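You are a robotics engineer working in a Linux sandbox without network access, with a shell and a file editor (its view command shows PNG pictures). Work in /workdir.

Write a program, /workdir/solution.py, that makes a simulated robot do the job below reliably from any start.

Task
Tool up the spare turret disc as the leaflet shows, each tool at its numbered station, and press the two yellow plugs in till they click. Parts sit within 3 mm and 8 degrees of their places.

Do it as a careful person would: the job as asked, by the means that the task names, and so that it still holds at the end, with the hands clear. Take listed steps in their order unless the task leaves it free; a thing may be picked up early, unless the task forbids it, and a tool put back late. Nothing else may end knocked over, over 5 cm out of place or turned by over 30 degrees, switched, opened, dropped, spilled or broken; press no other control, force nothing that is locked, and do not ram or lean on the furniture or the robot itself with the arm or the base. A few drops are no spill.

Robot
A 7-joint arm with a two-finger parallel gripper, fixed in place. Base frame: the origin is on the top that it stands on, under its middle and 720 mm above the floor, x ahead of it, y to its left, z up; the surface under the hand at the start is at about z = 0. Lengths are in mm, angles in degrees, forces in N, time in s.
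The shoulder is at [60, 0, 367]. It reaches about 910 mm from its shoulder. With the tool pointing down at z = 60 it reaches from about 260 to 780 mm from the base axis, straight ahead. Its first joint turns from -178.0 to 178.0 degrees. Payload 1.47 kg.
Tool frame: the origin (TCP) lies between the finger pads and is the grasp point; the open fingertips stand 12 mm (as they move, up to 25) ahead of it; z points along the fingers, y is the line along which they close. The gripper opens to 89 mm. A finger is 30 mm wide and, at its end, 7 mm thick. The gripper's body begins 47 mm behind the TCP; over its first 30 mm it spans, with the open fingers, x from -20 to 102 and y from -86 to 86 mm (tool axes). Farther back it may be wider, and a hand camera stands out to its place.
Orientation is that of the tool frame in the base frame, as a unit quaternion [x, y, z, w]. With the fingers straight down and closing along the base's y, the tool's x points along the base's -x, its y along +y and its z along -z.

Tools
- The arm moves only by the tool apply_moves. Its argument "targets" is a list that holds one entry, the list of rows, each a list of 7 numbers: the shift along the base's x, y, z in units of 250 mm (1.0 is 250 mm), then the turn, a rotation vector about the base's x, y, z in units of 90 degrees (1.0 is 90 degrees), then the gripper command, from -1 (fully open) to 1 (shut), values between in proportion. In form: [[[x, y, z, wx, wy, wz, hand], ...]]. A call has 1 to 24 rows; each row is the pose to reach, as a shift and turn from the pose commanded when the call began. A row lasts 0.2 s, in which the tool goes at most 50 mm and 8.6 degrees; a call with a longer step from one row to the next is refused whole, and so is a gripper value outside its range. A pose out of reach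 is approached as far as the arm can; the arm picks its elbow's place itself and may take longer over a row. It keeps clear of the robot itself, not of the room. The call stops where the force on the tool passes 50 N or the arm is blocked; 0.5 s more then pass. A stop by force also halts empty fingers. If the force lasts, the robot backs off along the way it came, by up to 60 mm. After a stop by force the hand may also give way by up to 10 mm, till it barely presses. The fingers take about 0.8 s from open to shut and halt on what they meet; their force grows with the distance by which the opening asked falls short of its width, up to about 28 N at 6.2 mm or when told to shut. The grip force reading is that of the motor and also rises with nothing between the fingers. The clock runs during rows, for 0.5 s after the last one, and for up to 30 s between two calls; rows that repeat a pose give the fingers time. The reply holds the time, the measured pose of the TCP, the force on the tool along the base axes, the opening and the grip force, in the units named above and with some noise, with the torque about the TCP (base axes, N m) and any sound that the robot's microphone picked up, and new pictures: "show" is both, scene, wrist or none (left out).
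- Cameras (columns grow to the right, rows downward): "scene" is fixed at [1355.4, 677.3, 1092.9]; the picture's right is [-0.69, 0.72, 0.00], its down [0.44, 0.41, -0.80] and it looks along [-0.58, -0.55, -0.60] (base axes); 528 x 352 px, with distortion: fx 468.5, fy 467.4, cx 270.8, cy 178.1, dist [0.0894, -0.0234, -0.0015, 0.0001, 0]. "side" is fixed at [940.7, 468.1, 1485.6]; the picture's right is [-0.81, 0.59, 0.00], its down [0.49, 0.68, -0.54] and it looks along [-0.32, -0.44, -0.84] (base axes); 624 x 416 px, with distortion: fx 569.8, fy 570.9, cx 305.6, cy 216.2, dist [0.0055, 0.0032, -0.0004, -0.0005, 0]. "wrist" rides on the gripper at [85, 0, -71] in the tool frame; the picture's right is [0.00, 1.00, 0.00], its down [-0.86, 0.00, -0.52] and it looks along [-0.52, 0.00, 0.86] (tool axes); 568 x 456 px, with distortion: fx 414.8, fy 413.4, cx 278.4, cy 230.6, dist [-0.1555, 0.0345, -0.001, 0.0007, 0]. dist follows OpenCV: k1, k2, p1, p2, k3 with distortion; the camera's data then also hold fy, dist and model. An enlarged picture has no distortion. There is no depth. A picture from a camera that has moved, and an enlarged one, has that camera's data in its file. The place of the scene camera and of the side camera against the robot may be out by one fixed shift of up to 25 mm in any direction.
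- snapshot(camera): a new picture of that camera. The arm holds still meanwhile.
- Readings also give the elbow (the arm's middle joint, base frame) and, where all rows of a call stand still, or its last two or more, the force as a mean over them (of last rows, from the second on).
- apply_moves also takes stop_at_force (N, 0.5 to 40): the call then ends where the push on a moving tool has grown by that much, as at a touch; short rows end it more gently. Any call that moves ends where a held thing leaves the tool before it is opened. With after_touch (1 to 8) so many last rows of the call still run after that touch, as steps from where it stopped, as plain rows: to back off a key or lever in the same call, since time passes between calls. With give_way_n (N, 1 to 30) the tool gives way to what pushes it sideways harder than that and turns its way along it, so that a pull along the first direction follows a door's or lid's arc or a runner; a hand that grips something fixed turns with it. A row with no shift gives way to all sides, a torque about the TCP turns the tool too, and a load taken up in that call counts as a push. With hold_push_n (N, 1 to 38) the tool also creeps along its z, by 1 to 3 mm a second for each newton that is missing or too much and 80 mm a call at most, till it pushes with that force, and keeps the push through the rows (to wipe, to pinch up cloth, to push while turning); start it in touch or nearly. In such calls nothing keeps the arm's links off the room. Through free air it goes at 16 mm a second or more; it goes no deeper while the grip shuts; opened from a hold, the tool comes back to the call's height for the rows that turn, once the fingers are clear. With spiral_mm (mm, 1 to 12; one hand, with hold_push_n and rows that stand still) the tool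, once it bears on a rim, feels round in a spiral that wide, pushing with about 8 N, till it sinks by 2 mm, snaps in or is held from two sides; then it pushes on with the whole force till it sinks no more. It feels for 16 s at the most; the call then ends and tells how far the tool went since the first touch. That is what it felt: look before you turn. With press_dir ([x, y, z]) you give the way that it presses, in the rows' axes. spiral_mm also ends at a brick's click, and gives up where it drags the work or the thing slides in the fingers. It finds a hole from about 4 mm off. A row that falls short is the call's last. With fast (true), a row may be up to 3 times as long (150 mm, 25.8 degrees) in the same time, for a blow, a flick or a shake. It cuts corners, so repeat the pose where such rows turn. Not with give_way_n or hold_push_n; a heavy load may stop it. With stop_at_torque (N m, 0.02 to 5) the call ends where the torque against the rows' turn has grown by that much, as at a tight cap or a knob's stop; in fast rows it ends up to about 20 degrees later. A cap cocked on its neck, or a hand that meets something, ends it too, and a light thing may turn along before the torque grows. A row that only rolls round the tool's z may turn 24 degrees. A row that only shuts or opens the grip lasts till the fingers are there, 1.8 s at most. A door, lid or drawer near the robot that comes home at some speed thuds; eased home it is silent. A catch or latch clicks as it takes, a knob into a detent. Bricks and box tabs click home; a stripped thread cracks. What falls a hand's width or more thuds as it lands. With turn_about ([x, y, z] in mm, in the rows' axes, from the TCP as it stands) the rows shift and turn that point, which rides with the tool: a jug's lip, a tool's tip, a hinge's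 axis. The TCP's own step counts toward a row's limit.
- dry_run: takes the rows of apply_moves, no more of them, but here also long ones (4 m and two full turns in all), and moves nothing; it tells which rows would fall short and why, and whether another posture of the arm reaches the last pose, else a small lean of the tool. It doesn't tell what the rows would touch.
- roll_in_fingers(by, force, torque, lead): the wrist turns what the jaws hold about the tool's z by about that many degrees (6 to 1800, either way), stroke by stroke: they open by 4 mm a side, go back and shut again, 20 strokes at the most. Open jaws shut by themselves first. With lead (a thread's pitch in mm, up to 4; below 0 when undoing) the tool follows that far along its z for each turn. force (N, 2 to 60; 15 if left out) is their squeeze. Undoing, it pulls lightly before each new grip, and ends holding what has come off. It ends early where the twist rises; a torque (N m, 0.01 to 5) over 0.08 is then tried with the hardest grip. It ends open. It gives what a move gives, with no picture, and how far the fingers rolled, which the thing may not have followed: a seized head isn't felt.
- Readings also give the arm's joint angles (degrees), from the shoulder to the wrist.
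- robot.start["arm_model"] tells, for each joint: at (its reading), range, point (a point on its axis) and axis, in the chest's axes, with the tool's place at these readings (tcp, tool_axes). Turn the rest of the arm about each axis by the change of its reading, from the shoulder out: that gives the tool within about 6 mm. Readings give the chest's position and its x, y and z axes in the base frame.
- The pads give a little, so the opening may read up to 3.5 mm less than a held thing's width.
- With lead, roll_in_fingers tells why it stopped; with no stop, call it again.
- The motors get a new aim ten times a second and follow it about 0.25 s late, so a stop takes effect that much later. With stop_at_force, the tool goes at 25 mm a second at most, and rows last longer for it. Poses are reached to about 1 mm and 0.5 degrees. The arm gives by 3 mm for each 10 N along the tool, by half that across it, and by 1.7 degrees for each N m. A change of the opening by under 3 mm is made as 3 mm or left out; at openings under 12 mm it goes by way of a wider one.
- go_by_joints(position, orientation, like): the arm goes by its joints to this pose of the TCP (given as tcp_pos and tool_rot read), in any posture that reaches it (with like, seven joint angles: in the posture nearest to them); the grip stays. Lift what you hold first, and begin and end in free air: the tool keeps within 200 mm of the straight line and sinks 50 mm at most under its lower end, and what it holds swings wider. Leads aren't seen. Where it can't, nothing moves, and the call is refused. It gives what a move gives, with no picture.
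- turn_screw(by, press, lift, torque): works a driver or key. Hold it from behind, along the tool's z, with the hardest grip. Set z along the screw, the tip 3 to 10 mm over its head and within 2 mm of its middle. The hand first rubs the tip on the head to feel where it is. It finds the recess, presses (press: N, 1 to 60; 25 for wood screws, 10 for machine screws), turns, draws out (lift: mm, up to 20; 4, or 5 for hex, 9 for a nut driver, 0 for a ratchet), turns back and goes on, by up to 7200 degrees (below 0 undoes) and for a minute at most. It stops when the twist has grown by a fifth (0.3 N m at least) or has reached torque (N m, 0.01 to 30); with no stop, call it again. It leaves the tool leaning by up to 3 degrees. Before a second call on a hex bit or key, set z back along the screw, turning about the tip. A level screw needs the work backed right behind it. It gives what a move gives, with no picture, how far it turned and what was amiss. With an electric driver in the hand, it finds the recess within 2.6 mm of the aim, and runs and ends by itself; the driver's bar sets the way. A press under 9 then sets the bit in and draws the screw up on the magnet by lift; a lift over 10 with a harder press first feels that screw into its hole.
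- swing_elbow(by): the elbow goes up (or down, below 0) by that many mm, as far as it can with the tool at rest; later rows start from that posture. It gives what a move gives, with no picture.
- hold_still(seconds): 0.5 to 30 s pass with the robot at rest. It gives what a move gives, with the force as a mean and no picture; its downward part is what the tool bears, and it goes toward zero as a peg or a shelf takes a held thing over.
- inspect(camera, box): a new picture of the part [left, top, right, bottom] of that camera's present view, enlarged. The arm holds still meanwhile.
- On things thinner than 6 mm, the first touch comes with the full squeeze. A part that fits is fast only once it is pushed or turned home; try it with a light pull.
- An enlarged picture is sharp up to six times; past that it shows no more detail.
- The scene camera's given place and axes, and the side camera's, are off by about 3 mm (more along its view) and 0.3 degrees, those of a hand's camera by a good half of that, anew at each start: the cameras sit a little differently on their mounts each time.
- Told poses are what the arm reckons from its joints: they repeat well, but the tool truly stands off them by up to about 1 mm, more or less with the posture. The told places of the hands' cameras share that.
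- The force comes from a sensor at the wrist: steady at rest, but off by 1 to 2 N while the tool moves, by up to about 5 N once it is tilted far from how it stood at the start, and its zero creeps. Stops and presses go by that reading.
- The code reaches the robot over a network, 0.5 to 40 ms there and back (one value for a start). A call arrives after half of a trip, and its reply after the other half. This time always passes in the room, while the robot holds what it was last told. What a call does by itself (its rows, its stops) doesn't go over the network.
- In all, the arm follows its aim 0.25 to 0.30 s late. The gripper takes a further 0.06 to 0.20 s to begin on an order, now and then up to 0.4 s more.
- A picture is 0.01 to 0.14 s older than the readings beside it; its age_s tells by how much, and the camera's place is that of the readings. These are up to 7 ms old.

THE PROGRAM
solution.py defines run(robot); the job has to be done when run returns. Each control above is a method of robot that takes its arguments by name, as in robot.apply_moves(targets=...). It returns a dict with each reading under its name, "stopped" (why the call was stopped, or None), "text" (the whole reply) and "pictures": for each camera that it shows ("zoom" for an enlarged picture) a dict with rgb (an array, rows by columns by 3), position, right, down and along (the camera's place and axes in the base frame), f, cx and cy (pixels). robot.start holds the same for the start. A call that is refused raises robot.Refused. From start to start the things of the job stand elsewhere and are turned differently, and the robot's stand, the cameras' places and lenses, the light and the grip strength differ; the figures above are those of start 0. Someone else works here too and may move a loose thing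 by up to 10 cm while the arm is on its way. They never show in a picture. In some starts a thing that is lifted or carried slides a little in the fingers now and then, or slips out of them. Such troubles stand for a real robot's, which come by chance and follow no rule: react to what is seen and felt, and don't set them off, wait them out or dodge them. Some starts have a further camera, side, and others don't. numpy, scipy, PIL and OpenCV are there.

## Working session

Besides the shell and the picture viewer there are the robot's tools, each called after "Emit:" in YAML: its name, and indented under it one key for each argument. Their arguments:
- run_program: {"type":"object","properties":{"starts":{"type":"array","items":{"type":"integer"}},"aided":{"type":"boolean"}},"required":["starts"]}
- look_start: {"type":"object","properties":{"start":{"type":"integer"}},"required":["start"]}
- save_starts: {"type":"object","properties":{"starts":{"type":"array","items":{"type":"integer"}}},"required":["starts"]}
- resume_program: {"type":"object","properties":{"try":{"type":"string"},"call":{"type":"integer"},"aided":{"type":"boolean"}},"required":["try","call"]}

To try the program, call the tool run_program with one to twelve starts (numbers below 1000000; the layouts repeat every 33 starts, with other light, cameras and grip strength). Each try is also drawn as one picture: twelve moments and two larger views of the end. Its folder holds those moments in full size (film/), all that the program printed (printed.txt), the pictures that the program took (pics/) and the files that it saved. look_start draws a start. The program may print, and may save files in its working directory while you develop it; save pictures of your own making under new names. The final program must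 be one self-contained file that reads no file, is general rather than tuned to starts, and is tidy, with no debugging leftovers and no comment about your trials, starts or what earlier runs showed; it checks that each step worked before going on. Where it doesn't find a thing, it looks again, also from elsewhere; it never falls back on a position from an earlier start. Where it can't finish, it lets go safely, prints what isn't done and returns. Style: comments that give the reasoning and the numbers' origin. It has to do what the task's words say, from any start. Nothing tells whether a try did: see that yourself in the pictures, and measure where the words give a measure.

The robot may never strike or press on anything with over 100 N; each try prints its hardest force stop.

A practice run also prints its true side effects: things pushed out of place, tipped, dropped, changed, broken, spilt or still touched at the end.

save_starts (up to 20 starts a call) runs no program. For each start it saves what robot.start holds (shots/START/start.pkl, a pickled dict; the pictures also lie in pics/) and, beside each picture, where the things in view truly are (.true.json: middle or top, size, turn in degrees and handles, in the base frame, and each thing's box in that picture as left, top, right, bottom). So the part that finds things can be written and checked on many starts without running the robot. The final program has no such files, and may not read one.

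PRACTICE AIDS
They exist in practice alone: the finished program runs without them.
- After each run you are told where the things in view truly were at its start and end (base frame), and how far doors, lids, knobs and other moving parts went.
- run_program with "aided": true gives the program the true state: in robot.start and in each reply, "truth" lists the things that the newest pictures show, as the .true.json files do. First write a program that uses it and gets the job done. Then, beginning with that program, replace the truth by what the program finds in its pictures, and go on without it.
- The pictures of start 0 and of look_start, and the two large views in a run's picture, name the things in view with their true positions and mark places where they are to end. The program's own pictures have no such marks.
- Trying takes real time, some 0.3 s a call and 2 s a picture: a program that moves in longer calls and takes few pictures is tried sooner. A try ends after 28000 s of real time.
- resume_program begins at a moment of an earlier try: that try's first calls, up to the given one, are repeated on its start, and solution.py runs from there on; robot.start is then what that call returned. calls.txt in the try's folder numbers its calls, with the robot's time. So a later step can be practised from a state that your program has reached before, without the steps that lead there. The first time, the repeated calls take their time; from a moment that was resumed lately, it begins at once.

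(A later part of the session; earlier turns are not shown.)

View /workdir/runs/049_start152/film.png

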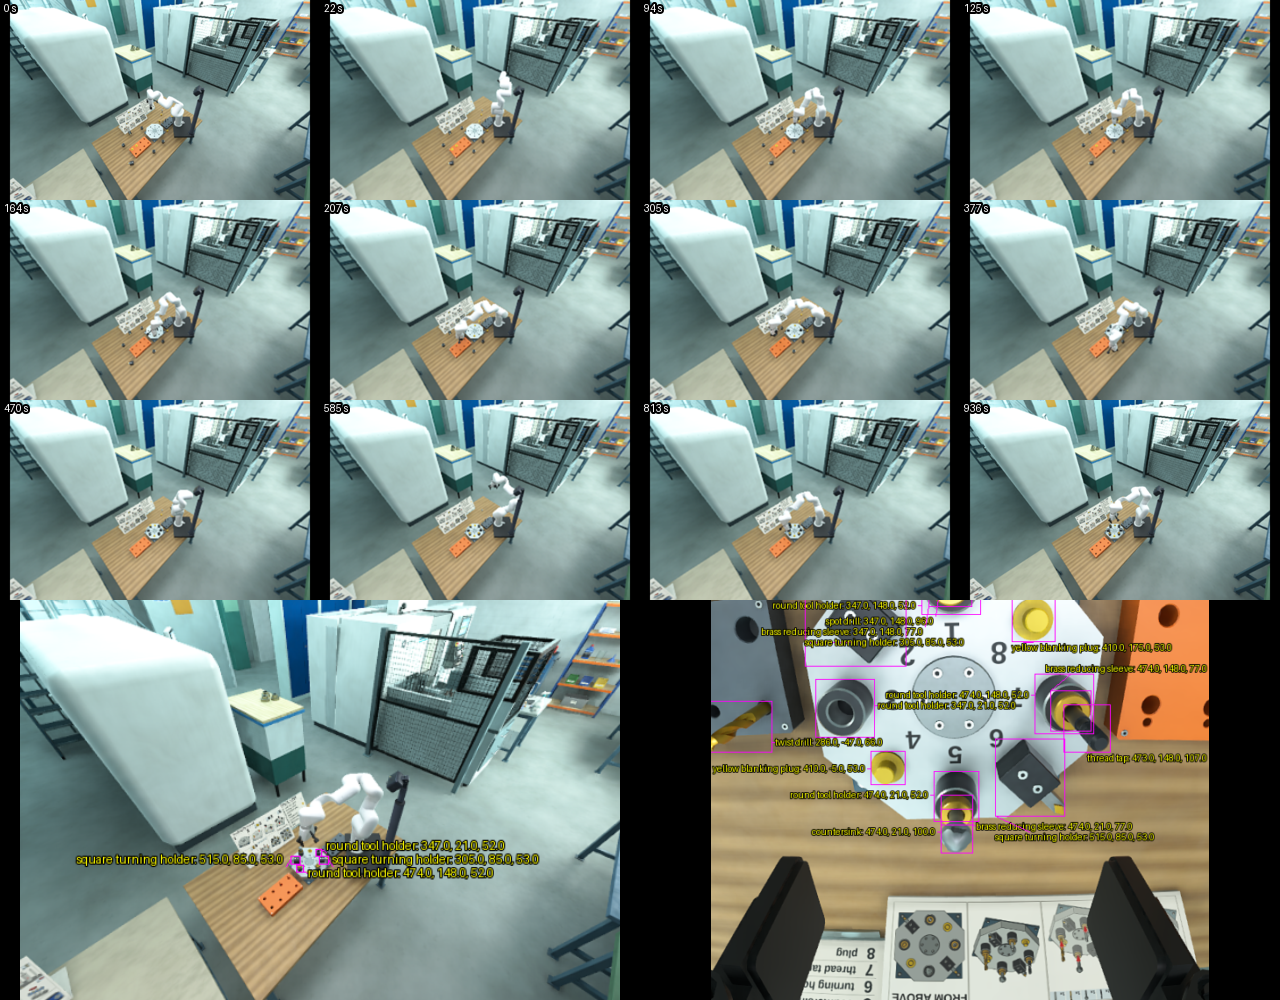

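View /workdir/v/m.png

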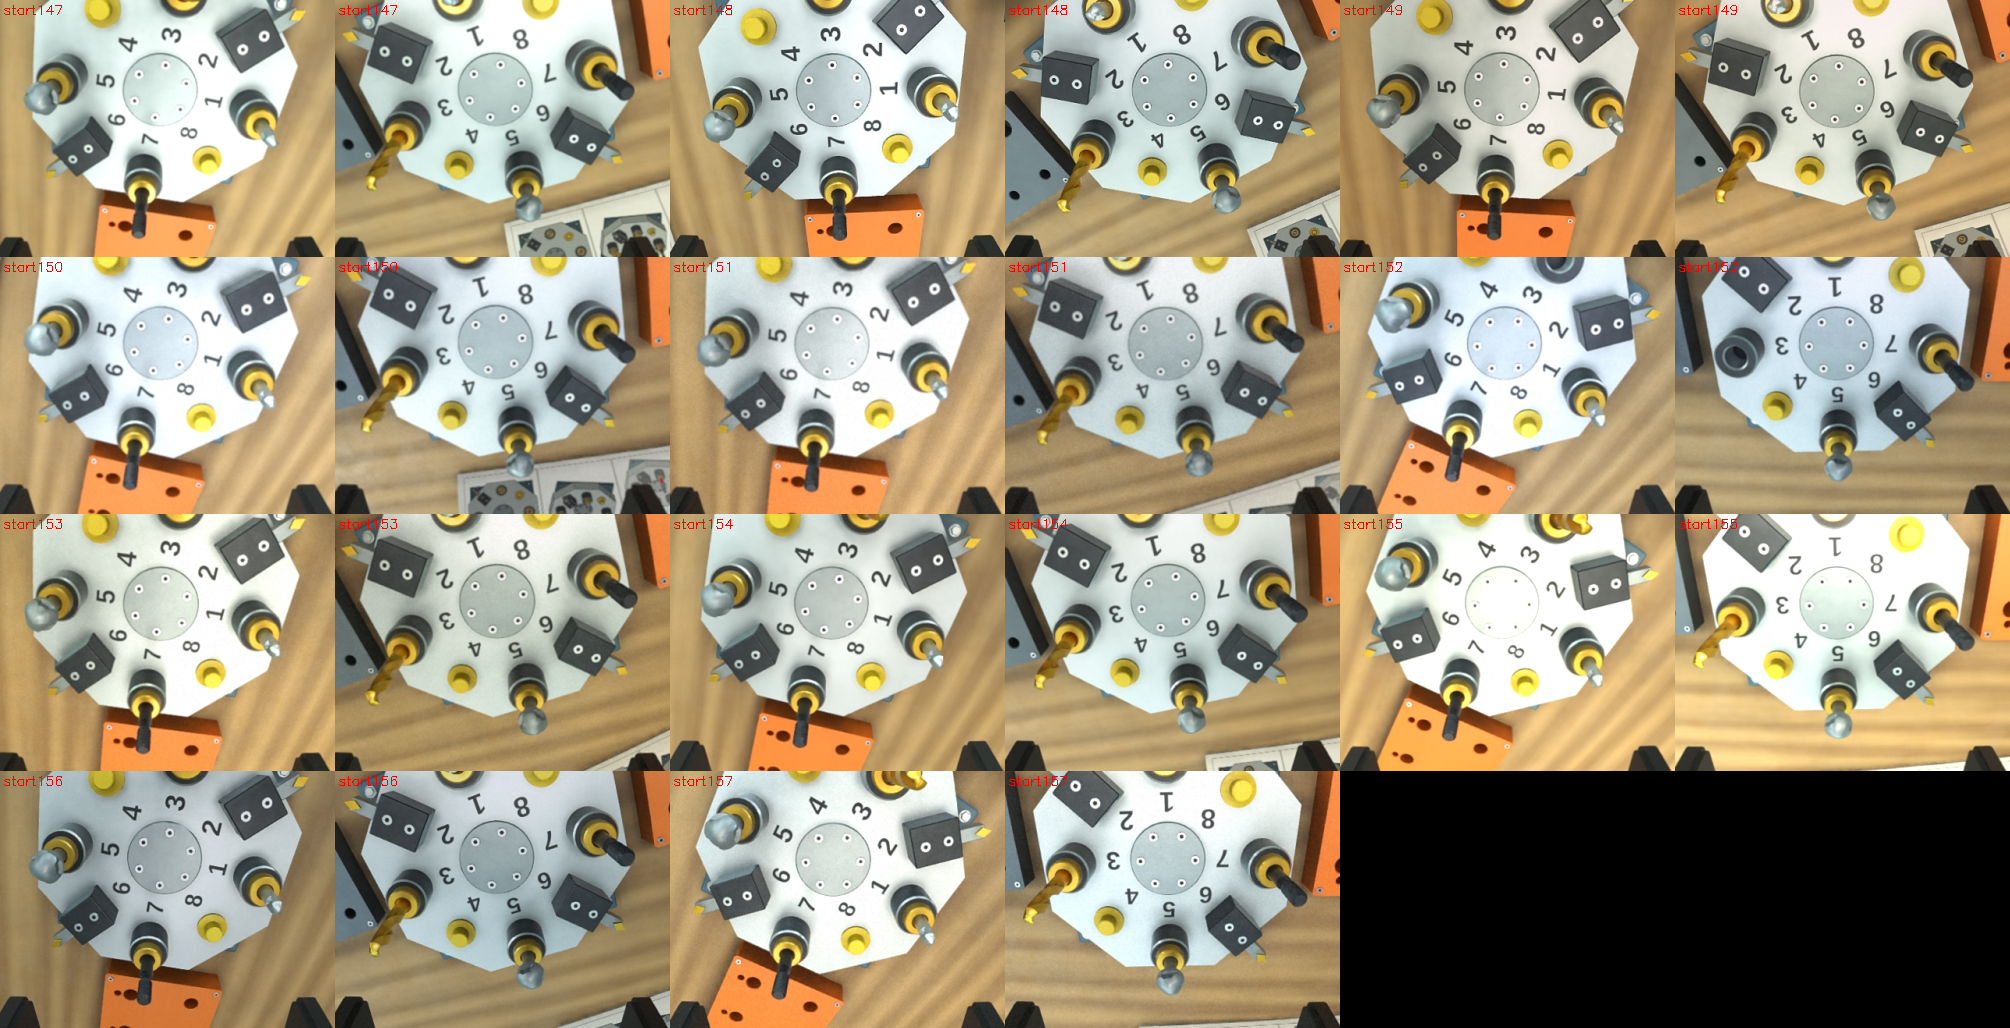

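```bash
cd /workdir && wc -l src/* && cat src/60_job.py
```

```text
   352 src/10_geom.py
   183 src/20_models.py
   351 src/30_vision.py
   282 src/35_scene.py
   249 src/40_arm.py
   279 src/50_plan.py
   576 src/60_job.py
    79 src/90_dev.py
    21 src/collect1.py
    47 src/explore_lib.py
  2419 total


# ------------------------------------------------------------------- the job

@dataclass(frozen=True)
class Seat:
    """A part's place: the height of its foot when home, and that of the mouth of the hole that it goes in."""
    kind: Kind
    station: int
    foot: float
    mouth: float
    socket: "Seat" = None  # the seat of the part that has that hole; None for the disc itself

    @property
    def depth(self):
        return self.mouth - self.foot

    def __str__(self):
        return f"{self.kind.name} at station {self.station}"


def leaflet_steps():
    """The seats in the leaflet's order; the tool list tells which tool goes where."""
    tools = {5: COUNTERSINK, 1: SPOT_DRILL, 7: TAP, 3: TWIST_DRILL}  # the short ones first
    plugs = [Seat(PLUG, k, 36, DISC_TOP) for k in (4, 8)]
    squares = [Seat(SQUARE, k, 20, DISC_TOP) for k in (2, 6)]
    rounds = [Seat(ROUND, k, 20, DISC_TOP) for k in tools]
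    sleeves = [Seat(SLEEVE, holder.station, 58, 84, holder) for holder in rounds]
    return plugs + squares + rounds + sleeves + [Seat(tools[s.station], s.station, 56, 96, s) for s in sleeves]


SEATS = leaflet_steps()


class Job:
    def __init__(self, robot):
        self.arm, self.scene = Arm(robot), Scene()
        self.random = np.random.default_rng(0)
        self.surveys = 0
        self.setbacks = []  # where parts were when an attempt on them failed
        self.patience = 5  # the attempts that a part gets in one place
        self.pressed = set()  # the seats whose plugs have clicked

    def space(self, but=None):
        """The hand keeps above any part that may have been overlooked (87 mm at the most).  When all
        are accounted for, a part is carried as low as it can be, for it has less far to fall."""
        held = self.arm.held
        known = Counter(body.shape for body in self.scene.bodies() + [held] * bool(held))
        overlooked = any(known[kind] < kind.count for kind in KINDS)
        return Space(self.arm.kinematics, self.scene.bodies(but), 30 if held and not overlooked else 95)

    def go(self, tool, joints=None):
        self.arm.travel(tool, self.arm.kinematics.solve(tool[None], joints)[0][0], self.space())

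    # Looking

    def survey(self):
        """Pictures of the whole bench from two arcs high above it, from other places each time."""
        shift = wrap(self.surveys * 137.5) / 12
        self.surveys += 1
        self.arm.opening = OPEN
        inner = [(way, 400, 600, 15) for way in (-135, -90, -45, 0, 45)]
        outer = [(way, 600, 560, 28) for way in range(50, -131, -30)]
        pictures = []
        for way, radius, height, pitch in inner[1:] + outer + inner[:1]:
            R = hand_rot(way + shift, pitch)
            eye = self.arm.kinematics.shoulder * [1, 1, 0] + turn(Z, way + shift) @ (radius, 0, height)
            self.go(pose(eye - R @ CAMERA_MOUNT[:3, 3], R))
            pictures.append(self.arm.look())
        return pictures

    def study_disc(self, height):
        """Pictures of the disc from three sides."""
        self.arm.opening = OPEN
        above, pictures = self.scene.disc.pose[:3, 3] + height * Z, []
        for side in (-120, 0, 120):
            self.go(pose(above, hand_rot(heading(above - self.arm.kinematics.shoulder) + side)))
            pictures.append(self.arm.look())
        return pictures

    def get_bearings(self):
        """Finds the fixtures, the disc's numbers, the camera's true seat and the parts."""
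        scene, pictures = self.scene, []
        self.arm.rise(100)
        for _ in range(3):
            pictures += self.survey()
            if scene.find_fixtures(pictures):
                break
        if not scene.disc:
            raise Trouble("the turret disc was not found")
        close = self.study_disc(250)
        disc = seat_camera(pictures[::2] + close, scene.disc, lambda: scene.windows(close, scene.disc))
        note("disc z", disc.pose[2, 3]) #dev
        # The disc stands on the table, so its height tells the arm's error.  It looks 1.2 mm lower than it feels.
        self.arm.camera.lift = -disc.pose[2, 3] - 1.2
        scene.disc, lead = read_numbers(Body(DISC, raised(disc.pose, -disc.pose[2, 3])), close)
        note("disc", scene.disc.pose[:3, 3], heading(scene.disc.pose[:3, 0]), lead, self.arm.camera.seat[:3, 3]) #dev
        if lead < 0.1:  # a clear reading leads by about 0.3
            scene.disc, _ = read_numbers(scene.disc, self.study_disc(200))
        scene.refit_fixtures(pictures + close)
        scene.find_parts(pictures + close, scene.cells(4))
        keep(self, "survey", pictures + close, scene.disc.middle) #dev
        report(self, "survey") #dev

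    def look_closely(self, about, reach=100):
        self.arm.opening = OPEN
        pictures = []
        for tool, joints in self.space().viewpoints(about, self.arm.joints, self.random):
            self.go(tool, joints)
            pictures.append(self.arm.look())
        keep(self, "close", pictures, about) #dev
        if pictures:
            self.scene.revise(pictures, cells_over(about - reach, about + reach, 4))
        self.claim_seats()
        report(self, "close", about, 60) #dev

    def search(self, kind):
        """Looks over the whole bench afresh, and then closely at the grey things, on which steel hardly shows."""
        scene, pictures = self.scene, self.survey()
        keep(self, "search", pictures, self.scene.disc.middle) #dev
        scene.revise(pictures, scene.cells(4))
        report(self, "search") #dev
        for fixture in scene.firm():
            if fixture.shape in (TOOL_RACK, HOLDER_RACK, DISC) and not self.candidates(kind):
                self.look_closely(fixture.middle + 30 * Z, fixture.shape.radius)

    def setbacks_at(self, part):
        return sum(norm((spot - part.middle)[:2]) < 40 for spot in self.setbacks)

    @lru_cache(64)
    def is_urgent(self, part):
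        """Whether a part has fallen on the disc, or is so near that the holders to come would hit it or fence it in."""
        def cost_among(more):
            site = Site(Space(self.arm.kinematics, self.scene.firm() + more, 0), part)
            return best_transfer(site, site, np.zeros).cost

        away = norm((part.middle - self.scene.disc.middle)[:2])
        holders = [self.home(seat) for seat in SEATS if seat.kind in (SQUARE, ROUND) and self.is_due(seat)]
        if away < 125 or away > 230 or not holders:
            return away < 125
        if any(Relief([part], 5).room(place(holder.pose, holder.shape.shell)) < 0 for holder in holders):
            return True
        later = cost_among(holders)
        return later > 6 and later > cost_among([]) + 2

    def candidates(self, kind):
        """The loose parts of a kind, and any other that has to be moved while it can."""
        return [part for part in self.scene.loose
                if (part.shape is kind or self.is_urgent(part)) and self.setbacks_at(part) < self.patience]

    def find(self, kind):
        """The candidate to take next, just seen from close by; None if there is none."""
        def awkwardness(part):
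            crowd = sum(norm(other.middle - part.middle) < 80 for other in self.scene.loose)
            doubt = 10 * max(0.5 - part.agreement, 0)
            # One that stands on its head comes last, for it has to be laid down before it can be taken right.
            return 3 * self.setbacks_at(part) - 1.5 * part.pose[2, 2] + crowd + doubt - 7 * self.is_urgent(part)

        for _ in range(6):
            if not self.candidates(kind):
                break
            about = min(self.candidates(kind), key=awkwardness).middle
            self.look_closely(about)
            near = [part for part in self.candidates(kind) if norm(part.middle - about) < 40]
            if near:
                return min(near, key=awkwardness)
        return None

    # Keeping track of the seats

    def home(self, seat):
        """The seat's part as it is to be: square holders with the tip outward."""
        T = self.scene.disc.pose @ pose(on_disc(seat.station), turn(Z, 45 * (seat.station - 1)))
        if seat.socket:
            T[:2, 3] = self.scene.seated[seat.socket].pose[:2, 3]
        T[2, 3] = seat.foot
        return Body(seat.kind, T)

    def is_due(self, seat):
        return seat not in self.scene.seated and (not seat.socket or seat.socket in self.scene.seated)

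    def claim_seats(self):
        """Counts as seated the loose parts that are seen to be home, within the task's 3 mm and 8 degrees.

        Heights are seen least well, and get 4.5 mm: a part that is so far in its hole slides home by itself.
        """
        for seat in SEATS:
            if self.is_due(seat) and (seat.kind is not PLUG or seat in self.pressed):
                home = self.home(seat)
                for part in [body for body in self.scene.loose if body.shape is seat.kind]:
                    axes, off = [2] if seat.kind.turned else [0, 2], part.middle - home.middle
                    askew = angle_between(part.pose.T[axes, :3], home.pose.T[axes, :3]).max()
                    if norm(off[:2]) < 2.8 and abs(off[2]) < 4.5 and askew < 6:
                        self.scene.loose.remove(part)
                        self.scene.seated[seat] = home
                        note("claimed", seat) #dev
                        break

    def doubt(self, seat):
        """Takes a seat's part and those in it for loose, till a close look has shown where they are."""
        about = self.scene.seated[seat].middle
        for other in SEATS[SEATS.index(seat):]:
            if other.station == seat.station and other in self.scene.seated:
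                self.scene.loose.append(self.scene.seated.pop(other))
        self.look_closely(about)

    def check_seats(self):
        """Looks at the whole disc once more, for a part may have been disturbed since it was seated."""
        pictures = self.study_disc(290)
        keep(self, "final", pictures, self.scene.disc.middle) #dev
        for seat in SEATS:
            part = self.scene.seated.get(seat)
            if part:
                agreement, _ = agreement_of(part, self.scene.windows(pictures, part))
                note("final", seat, agreement, truth_near(part.pose)) #dev
                if agreement < 0.15:
                    self.doubt(seat)

    # Planning

    def seat_site(self, seat, space):
        """A part is let go only when 10 mm of it are in the hole.  The hand goes 2.5 mm deeper, to feel the bottom."""
        return Site(space, self.home(seat), seat.depth - 10, headroom=4.5)

    def whim(self, part):
        return lambda count: 0.3 * self.setbacks_at(part) * self.random.random(count)

    def table_sites(self, kind, space):
        """For each of a few free spots: the sites of a part standing there, or lying there in several ways."""
        upright, *others = kind.rests
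        yaws = turn(Z, np.arange(0, 360, 45))
        rots = [*yaws[:1 if kind.turned else None] @ upright]
        rots += [yaw @ rest for rest in others if abs(rest[2, 2]) < 0.6 for yaw in yaws]
        for spot in space.free_spots(self.scene.table, self.scene.disc.middle):
            yield [Site(space, on_table(kind, spot, rot)) for rot in rots]

    def plan(self, part, seat=None):
        """A transfer of the part to its seat or, failing that, to a spot where it can be taken better; and which it is.

        Without a seat, the part is only to be put out of the way.
        """
        space, whim = self.space(but=part), self.whim(part)
        start, end = Site(space, part), seat and self.seat_site(seat, space)
        best = direct = best_transfer(start, end, whim) if seat else Transfer(np.inf)
        least = direct.cost
        note("direct", direct.cost) #dev
        for sites in self.table_sites(part.shape, space):
            if least < (7 if best is direct else 10):
                break
            for between in sites:
                first = best_transfer(start, between, whim, min(least - 2, 9))
                cost = first.cost + (min(best_transfer(between, end, whim).cost, 12) if seat and first.hold else 2)
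                if cost < least:
                    best, least = first, cost
            note("by way of the table", best.cost, least) #dev
        return best, best is direct

    # Handling

    def pick(self, part, transfer):
        arm, reach, name = self.arm, transfer.start, part.shape.name
        grasp = inverse(reach.part.pose) @ reach.tool
        note("grasp", transfer.hold.width, grasp[:3, 3], "lean", angle_between(reach.tool[:3, 2], -Z), angle_between(transfer.end.tool[:3, 2], -Z), "gap", reach.gap, transfer.end.gap, "short", transfer.end.short, reach.joints, transfer.end.joints) #dev
        arm.opening = reach.gap
        self.go(raised(reach.tool, 80), reach.joints)
        # The arm may have come in another posture than planned.  The forearm is modelled 15 mm too thick.
        below, _ = arm.kinematics.solve(reach.tool[None], arm.joints, untwist=False)
        note("forearm", self.space().lift_for_arm(below)[0], below[0], below[0] - reach.joints) #dev
        if self.space().lift_for_arm(below) > 15:
            raise Trouble(f"the forearm would touch something at the {name}")
        # A last look, for the part may have been moved meanwhile.
        picture = arm.look()
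        keep(self, "hover", [picture], part.middle) #dev
        windows, seen = self.scene.windows([picture], part), reach.part
        if windows:
            seen, matched, _ = fit_edges(seen, windows, (1.5, 1.5, 0, 0, 0, 2), (6, 4, 3, 2))
            agreement, area = agreement_of(seen, windows)
            note("hover", seen.middle - part.middle, matched, agreement, area, truth_near(pose(part.middle))) #dev
            if area > 100 and agreement < 0.4 * part.agreement and matched < 0.25 and not self.setbacks_at(part):
                raise Trouble(f"the {name} is no longer where it was", part.middle)
        tool = seen.pose @ grasp
        arm.follow(raised(tool, 65), stop_at_force=7)
        narrow = reach.gap < transfer.hold.width + 17
        arm.follow(tool, pace=SLOW if narrow else BRISK, stop_at_force=7)
        if not arm.is_at(tool):
            raise Trouble(f"the hand met something on its way down to the {name}", part.middle)
        off = place(inverse(arm.tool), tool[:3, 3]) * [1, 0, 1]
        arm.set_gap(0)
        note("gap", arm.gap, off) #dev
        if not -4 < arm.gap - transfer.hold.width < 2:  # the pads give a little
            arm.set_gap(reach.gap)
            raise Trouble(f"the fingers did not get hold of the {name}", part.middle)
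        self.scene.loose.remove(part)
        arm.held = Body(part.shape, pose(off) @ inverse(grasp))
        arm.rise(35)

    def see_held(self, picture, may_have_slid=True):
        """Finds how the part really sits in the fingers.

        One picture hardly shows a shift along its line of sight.  So the fit is free only in what the
        part's weight can do to it: a slide downward, and a swing between the pads.
        """
        arm, tool = self.arm, picture.hand.pose
        kind, expected = arm.held.shape, tool @ arm.held.pose
        middle, axis = place(expected, kind.middle), tool[:3, 1]
        windows = windows_on([picture], self.scene.bodies(), middle - 15 * Z, kind.radius + 35)
        pinch = place(tool, (finger_tip(arm.gap) - 12) * Z)
        slide = np.concatenate([unit(axis * axis[2] - Z), np.zeros(3)])
        swung = np.concatenate([np.radians(np.cross(axis, middle - pinch)), axis])
        play = np.kron(np.eye(2), tool[:3, :3])[:, :4] * (0.8, 0.4, 0.8, 0.3)  # along the tool's axes, and about its x
        slack = np.column_stack([play, 1.5 * slide, 2 * swung])
        fits = []
        downs = np.arange(0, arm.grip_left(), 4) if may_have_slid else [0]
        small, large = (0, -6, 6, -13, 13, -22, 22, -33, 33), (-45, 45, -60, 60, -75, 75)
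        for down, angle in [*grid(downs, small), *grid([0], large)]:
            guess = Body(kind, nudged(pose(down * slide[:3]) @ expected, pinch, np.append(np.zeros(3), angle * axis)))
            part, matched, matches = fit_edges(guess, windows, slack, (7, 5, 3, 2))
            # Among so many guesses one will match a little better by chance, so it takes a clear lead.
            # A slide and a swing that together leave the foot where it was in the picture prove nothing.
            unseen = down > 4 and norm(picture.pixels(part.pose[:3, 3]) - picture.pixels(expected[:3, 3])) < 5
            handicap = 1.27 + (down + abs(angle)) / 250 + unseen if fits else 1
            # Edges and colours both count; a few points or square millimetres tell little.
            (total,), (area,) = evidence(kind, part.pose[None], windows)
            fits.append(((matches + 15) * (1 + total / (area + 100)) / handicap, part))
            if len(fits) == 1: first = (matched, agreement_of(part, windows)) #dev
            if len(fits) == 1 and matched > 0.8:
                break
        _, part = max(fits, key=lambda fit: fit[0])
        note("held", first, "choice", np.argmax([f[0] for f in fits]), max(f[0] for f in fits) / fits[0][0], "moved", part.middle - middle, rotation_vector((part.pose @ inverse(expected))[:3, :3]) @ axis, "ERR", truth_error(part)) #dev
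        arm.held = Body(kind, inverse(tool) @ part.pose)
        return part

    def see_hole(self, seat, picture, part):
        """The middle of the seat's hole, as this picture shows it."""
        scene, mouth = self.scene, self.home(seat).pose[:3, 3]
        socket = scene.seated[seat.socket] if seat.socket else scene.disc
        windows = windows_on([picture], [*scene.bodies(but=socket), part], socket.middle, socket.shape.radius + 20)
        if windows:
            fitted, _, _ = fit_edges(socket, windows, (0.8, 0.8, 0, 0, 0, 0.2), (5, 4, 3, 2))
            note("hole", place(fitted.pose @ inverse(socket.pose), mouth) - mouth, agreement_of(fitted, windows)) #dev
            mouth = place(fitted.pose @ inverse(socket.pose), mouth)
        return mouth[:2]

    def lower(self, seat, till):
        """Lowers the held part till its foot is at that height, and tells whether it met something on the way.

        A part that sticks is wiggled for as long as that helps: so a chamfer leads it in, and a square holder's
        pin finds its hole.  A plug fits too closely for that and takes the robot's spiral, which stops
        only at the bottom and could run the fingers into the disc if they held anything else.
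        """
        arm = self.arm
        arm.sink(arm.foot() - till, 8)
        note("left", arm.foot() - seat.foot, truth_near(self.home(seat).pose)) #dev
        touched = stuck = bool(arm.stopped)
        if seat.kind is PLUG:
            if touched and -5.5 < arm.foot() - seat.mouth < 4:  # on the chamfer it is 2.5 mm down, in the hole 9
                arm.push(4, spiral_mm=4)
                note("left after spiral", arm.foot() - seat.foot) #dev
            return touched
        for angle in (3, 6):
            for _ in range(2):
                if not (stuck and arm.foot() > till + 4.5 and arm.wiggle(angle)):
                    break
                arm.sink(arm.foot() - till, 8)
                note("left after wiggle", arm.foot() - seat.foot) #dev
                stuck = arm.stopped
        return touched

    def insert(self, seat, transfer):
        """Puts the held part into its hole and tells whether it was felt to go right home."""
        arm, reach = self.arm, transfer.end
        goal, site = reach.part.pose.copy(), self.seat_site(seat, self.space())
        self.go(raised(goal, seat.depth + 25 + arm.sag()) @ inverse(arm.held.pose), reach.joints)
        on_rim = jammed = False
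        for aside in (0, 0, 1.5, -1.5):  # the pictures are least sure along the camera's view
            for above in (10, 5):
                picture = arm.look()
                keep(self, "held", [picture], goal[:3, 3]) #dev
                hole = self.see_hole(seat, picture, self.see_held(picture, not on_rim))
                goal[:2, 3] = hole + aside * unit(np.cross(arm.tool[:3, 1], Z))[:2]
                # The part may sit otherwise than planned, and the hand have to stop elsewhere.
                tool = goal @ inverse(arm.held.pose)
                short = site.shortfall(tool[None], transfer.hold.width, transfer.hold.width + 10, 1, False)[0]
                if short > site.may_drop + 4:
                    raise Trouble(f"the {seat.kind.name} has turned too far in the fingers")
                arm.follow(raised(tool, seat.depth + above), stop_at_force=8)
            note("aim", (arm.tool @ arm.held.pose - goal)[:2, 3], "short", short, arm.stopped or "") #dev
            touched = self.lower(seat, seat.foot + short - 2.5)
            left = arm.foot() - seat.foot
            # A plug stops 5 mm short till it is pressed, a square holder 8 mm till its pin goes in.
            in_hole = left < 9 or arm.is_in_hole()
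            # One that stops short in its hole a second time has more likely slid in the fingers, and is home.
            if in_hole and (left < short + 7 or jammed):
                return abs(left) < 3 and short < 2.5
            on_rim, jammed = touched and not in_hole, in_hole
            if on_rim and left > seat.depth + 3:  # it hangs lower than it seemed to
                arm.held = Body(seat.kind, inverse(arm.tool) @ raised(arm.tool @ arm.held.pose, seat.depth - 1 - left))
            arm.rise(seat.depth + 10 if in_hole else 20)
        raise Trouble(f"the {seat.kind.name} did not go into its hole")

    def press(self, plug):
        """Presses a plug that stands in its hole, and tells whether it is home.

        Shut fingertips on its flat top right it if it is cocked, as long as the hand gives way sideways.
        """
        arm, site = self.arm, Site(self.space(but=plug), plug)
        top = plug.pose[2, 3] + PLUG.length + finger_tip(0)
        tools = pose((*plug.middle[:2], top), hand_rot(np.arange(0, 360, 15)))
        joints, cost = site.space.postures(tools)
        cost += abs(joints - arm.joints).max(1) / 100 + 10 * site.shortfall(tools, 0, 0, 5, False)
        if cost.min() > 10:
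            return False
        arm.opening, clicks = 0, arm.clicks
        self.go(raised(tools[cost.argmin()], 20), joints[cost.argmin()])
        arm.sink(24, 4)
        for force in (22, 28, 28) if arm.stopped else ():  # push fits take up to 24 N
            arm.push(force, give_way_n=2)
            note("pressed", arm.tool[2, 3] - top, arm.clicks - clicks) #dev
            if arm.clicks > clicks or arm.tool[2, 3] < top + 1.5:
                break
        # It stands 5 mm proud till it clicks.
        home = abs(arm.tool[2, 3] - top) < (3.5 if arm.clicks > clicks else 2)
        arm.rise(50)
        arm.set_gap(40)
        return home

    def seat_part(self, seat, transfer):
        self.pressed.discard(seat)
        felt_home = self.insert(seat, transfer)
        self.let_go(transfer.end.gap)
        part = self.home(seat)
        self.scene.loose.append(part)
        if seat.kind is PLUG:
            felt_home = self.press(part)
            self.pressed |= {seat} if felt_home else set()
        self.scene.seated[seat] = self.scene.loose.pop()
        picture = self.arm.look()
        keep(self, "after", [picture], part.middle) #dev
        agreement, _ = agreement_of(part, self.scene.windows([picture], part))
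        note("after", felt_home, agreement, _, truth_near(part.pose)) #dev
        if not felt_home or agreement < 0.25:
            self.doubt(seat)

    def let_go(self, gap):
        self.arm.held = None
        self.arm.set_gap(gap)
        self.arm.follow(raised(self.arm.tool, 75), pace=0.5)

    def set_down(self, reach):
        arm = self.arm
        self.go(raised(reach.part.pose, 40 + arm.sag()) @ inverse(arm.held.pose), reach.joints)
        picture = arm.look()
        keep(self, "held", [picture], reach.part.middle) #dev
        self.see_held(picture)
        arm.follow(raised(reach.part.pose, 12) @ inverse(arm.held.pose), stop_at_force=8)
        arm.sink((arm.tool @ arm.held.pose - reach.part.pose)[2, 3] + 6, 4)
        self.scene.loose.append(Body(arm.held.shape, arm.tool @ arm.held.pose))
        self.let_go(reach.gap)

    def put_aside(self):
        """Sets the held part down on a free spot as it hangs, turned with the arm's first joint."""
        arm = self.arm
        spot = next(self.space().free_spots(self.scene.table, self.scene.disc.middle))
        shoulder, T = arm.kinematics.shoulder, arm.tool @ arm.held.pose
        swept = turn(Z, heading(spot - shoulder) - heading(T[:3, 3] - shoulder))
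        part = on_table(arm.held.shape, spot, swept @ T[:3, :3])
        self.set_down(Reach(part, None, None, min(arm.gap + 18, OPEN), 0))

    def move_away(self, part):
        """Sets a loose part down on a free spot, and tells whether the hand could get at it."""
        transfer, _ = self.plan(part)
        if transfer.hold:
            self.pick(part, transfer)
            self.set_down(transfer.end)
        return bool(transfer.hold)

    def shove(self, part):
        """Pushes a part away from what hems it in, and tells whether there was a way to."""
        arm, way = self.arm, best_shove(self.space(but=part), part, self.scene.table, self.whim(part))
        note("shove", way and way[2]) #dev
        if way:
            tool, joints, shift = way
            arm.opening = 0
            self.go(raised(tool, 80), joints)
            arm.sink(80, 6)
            if arm.is_at(tool):
                arm.follow(pose(shift) @ tool, stop_at_force=8)  # the heaviest part weighs 5 N
            pushed = (arm.tool - tool)[:3, 3] * [1, 1, 0]
            arm.follow(pose(-0.05 * pushed) @ arm.tool)
            arm.rise(80)
            self.setbacks.append(part.middle)
            self.look_closely(part.middle + 0.7 * pushed)
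        return bool(way)

    def make_way(self, part):
        """Frees a part that the hand can't get at: from other parts if they are the trouble, else by a push."""
        alone = Site(Space(self.arm.kinematics, self.scene.firm(), 0), part)
        others = [other for other in self.scene.loose if other is not part and norm(other.middle - part.middle) < 100]
        others.sort(key=lambda other: norm(other.middle - part.middle))
        hemmed_in = best_transfer(alone, alone, self.whim(part)).hold
        if not (hemmed_in and any(map(self.move_away, others)) or self.shove(part)):
            raise Trouble(f"the hand can't get at the {part.shape.name}")

    # The whole

    def attempt(self, seat, part):
        """One grasp toward getting this part into this seat or, if it is of another kind, out of the way."""
        transfer, direct = self.plan(part, seat if part.shape is seat.kind else None)
        others = Relief([other for other in self.scene.loose if other is not part], 2)
        if not transfer.hold:
            self.make_way(part)
        elif not direct:
            self.pick(part, transfer)
            self.set_down(transfer.end)
        elif others.room(place(self.home(seat).pose, seat.kind.shell)) > 0:
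            self.pick(part, transfer)
            self.seat_part(seat, transfer)
        else:
            raise Trouble("another part lies in the way")

    def recover(self, trouble):
        """Gets the hand free and empty, and looks for a part that has fallen or moved."""
        for _ in range(3):
            try:
                self.arm.rise(50)
                if self.arm.held:
                    self.put_aside()
                if trouble.look_at is not None:
                    self.look_closely(trouble.look_at * [1, 1, 0] + 30 * Z)
                return
            except Trouble as further:
                note("FURTHER TROUBLE", further) #dev
                trouble = further if further.look_at is not None else trouble

    def fill(self, seat):
        searches = 0
        for _ in range(12):
            if not self.is_due(seat):
                return
            note("====", seat) #dev
            part = None
            try:
                part = self.find(seat.kind)
                if not self.is_due(seat) or not part and searches == 2:
                    return
                if part:
                    self.attempt(seat, part)
                else:
                    searches += 1
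                    self.search(seat.kind)
            except Trouble as trouble:
                print(f"{seat}: {trouble}")
                note("TROUBLE", trouble) #dev
                self.setbacks += [part.middle] if part else []
                self.recover(trouble)

    def work(self):
        self.get_bearings()
        for _ in range(2):
            for seat in SEATS:
                self.fill(seat)
            self.check_seats()
            if len(self.scene.seated) == len(SEATS):
                break
            self.patience += 3  # the bench is emptier now, so what has failed may work


def run(robot):
    job = Job(robot)
    try:
        job.work()
    except Trouble as trouble:
        print(f"Stopped: {trouble}")
        job.recover(trouble)
    missing = [str(seat) for seat in SEATS if seat not in job.scene.seated]
    print("Not done: " + ", ".join(missing) if missing else "The disc is tooled up.")
```

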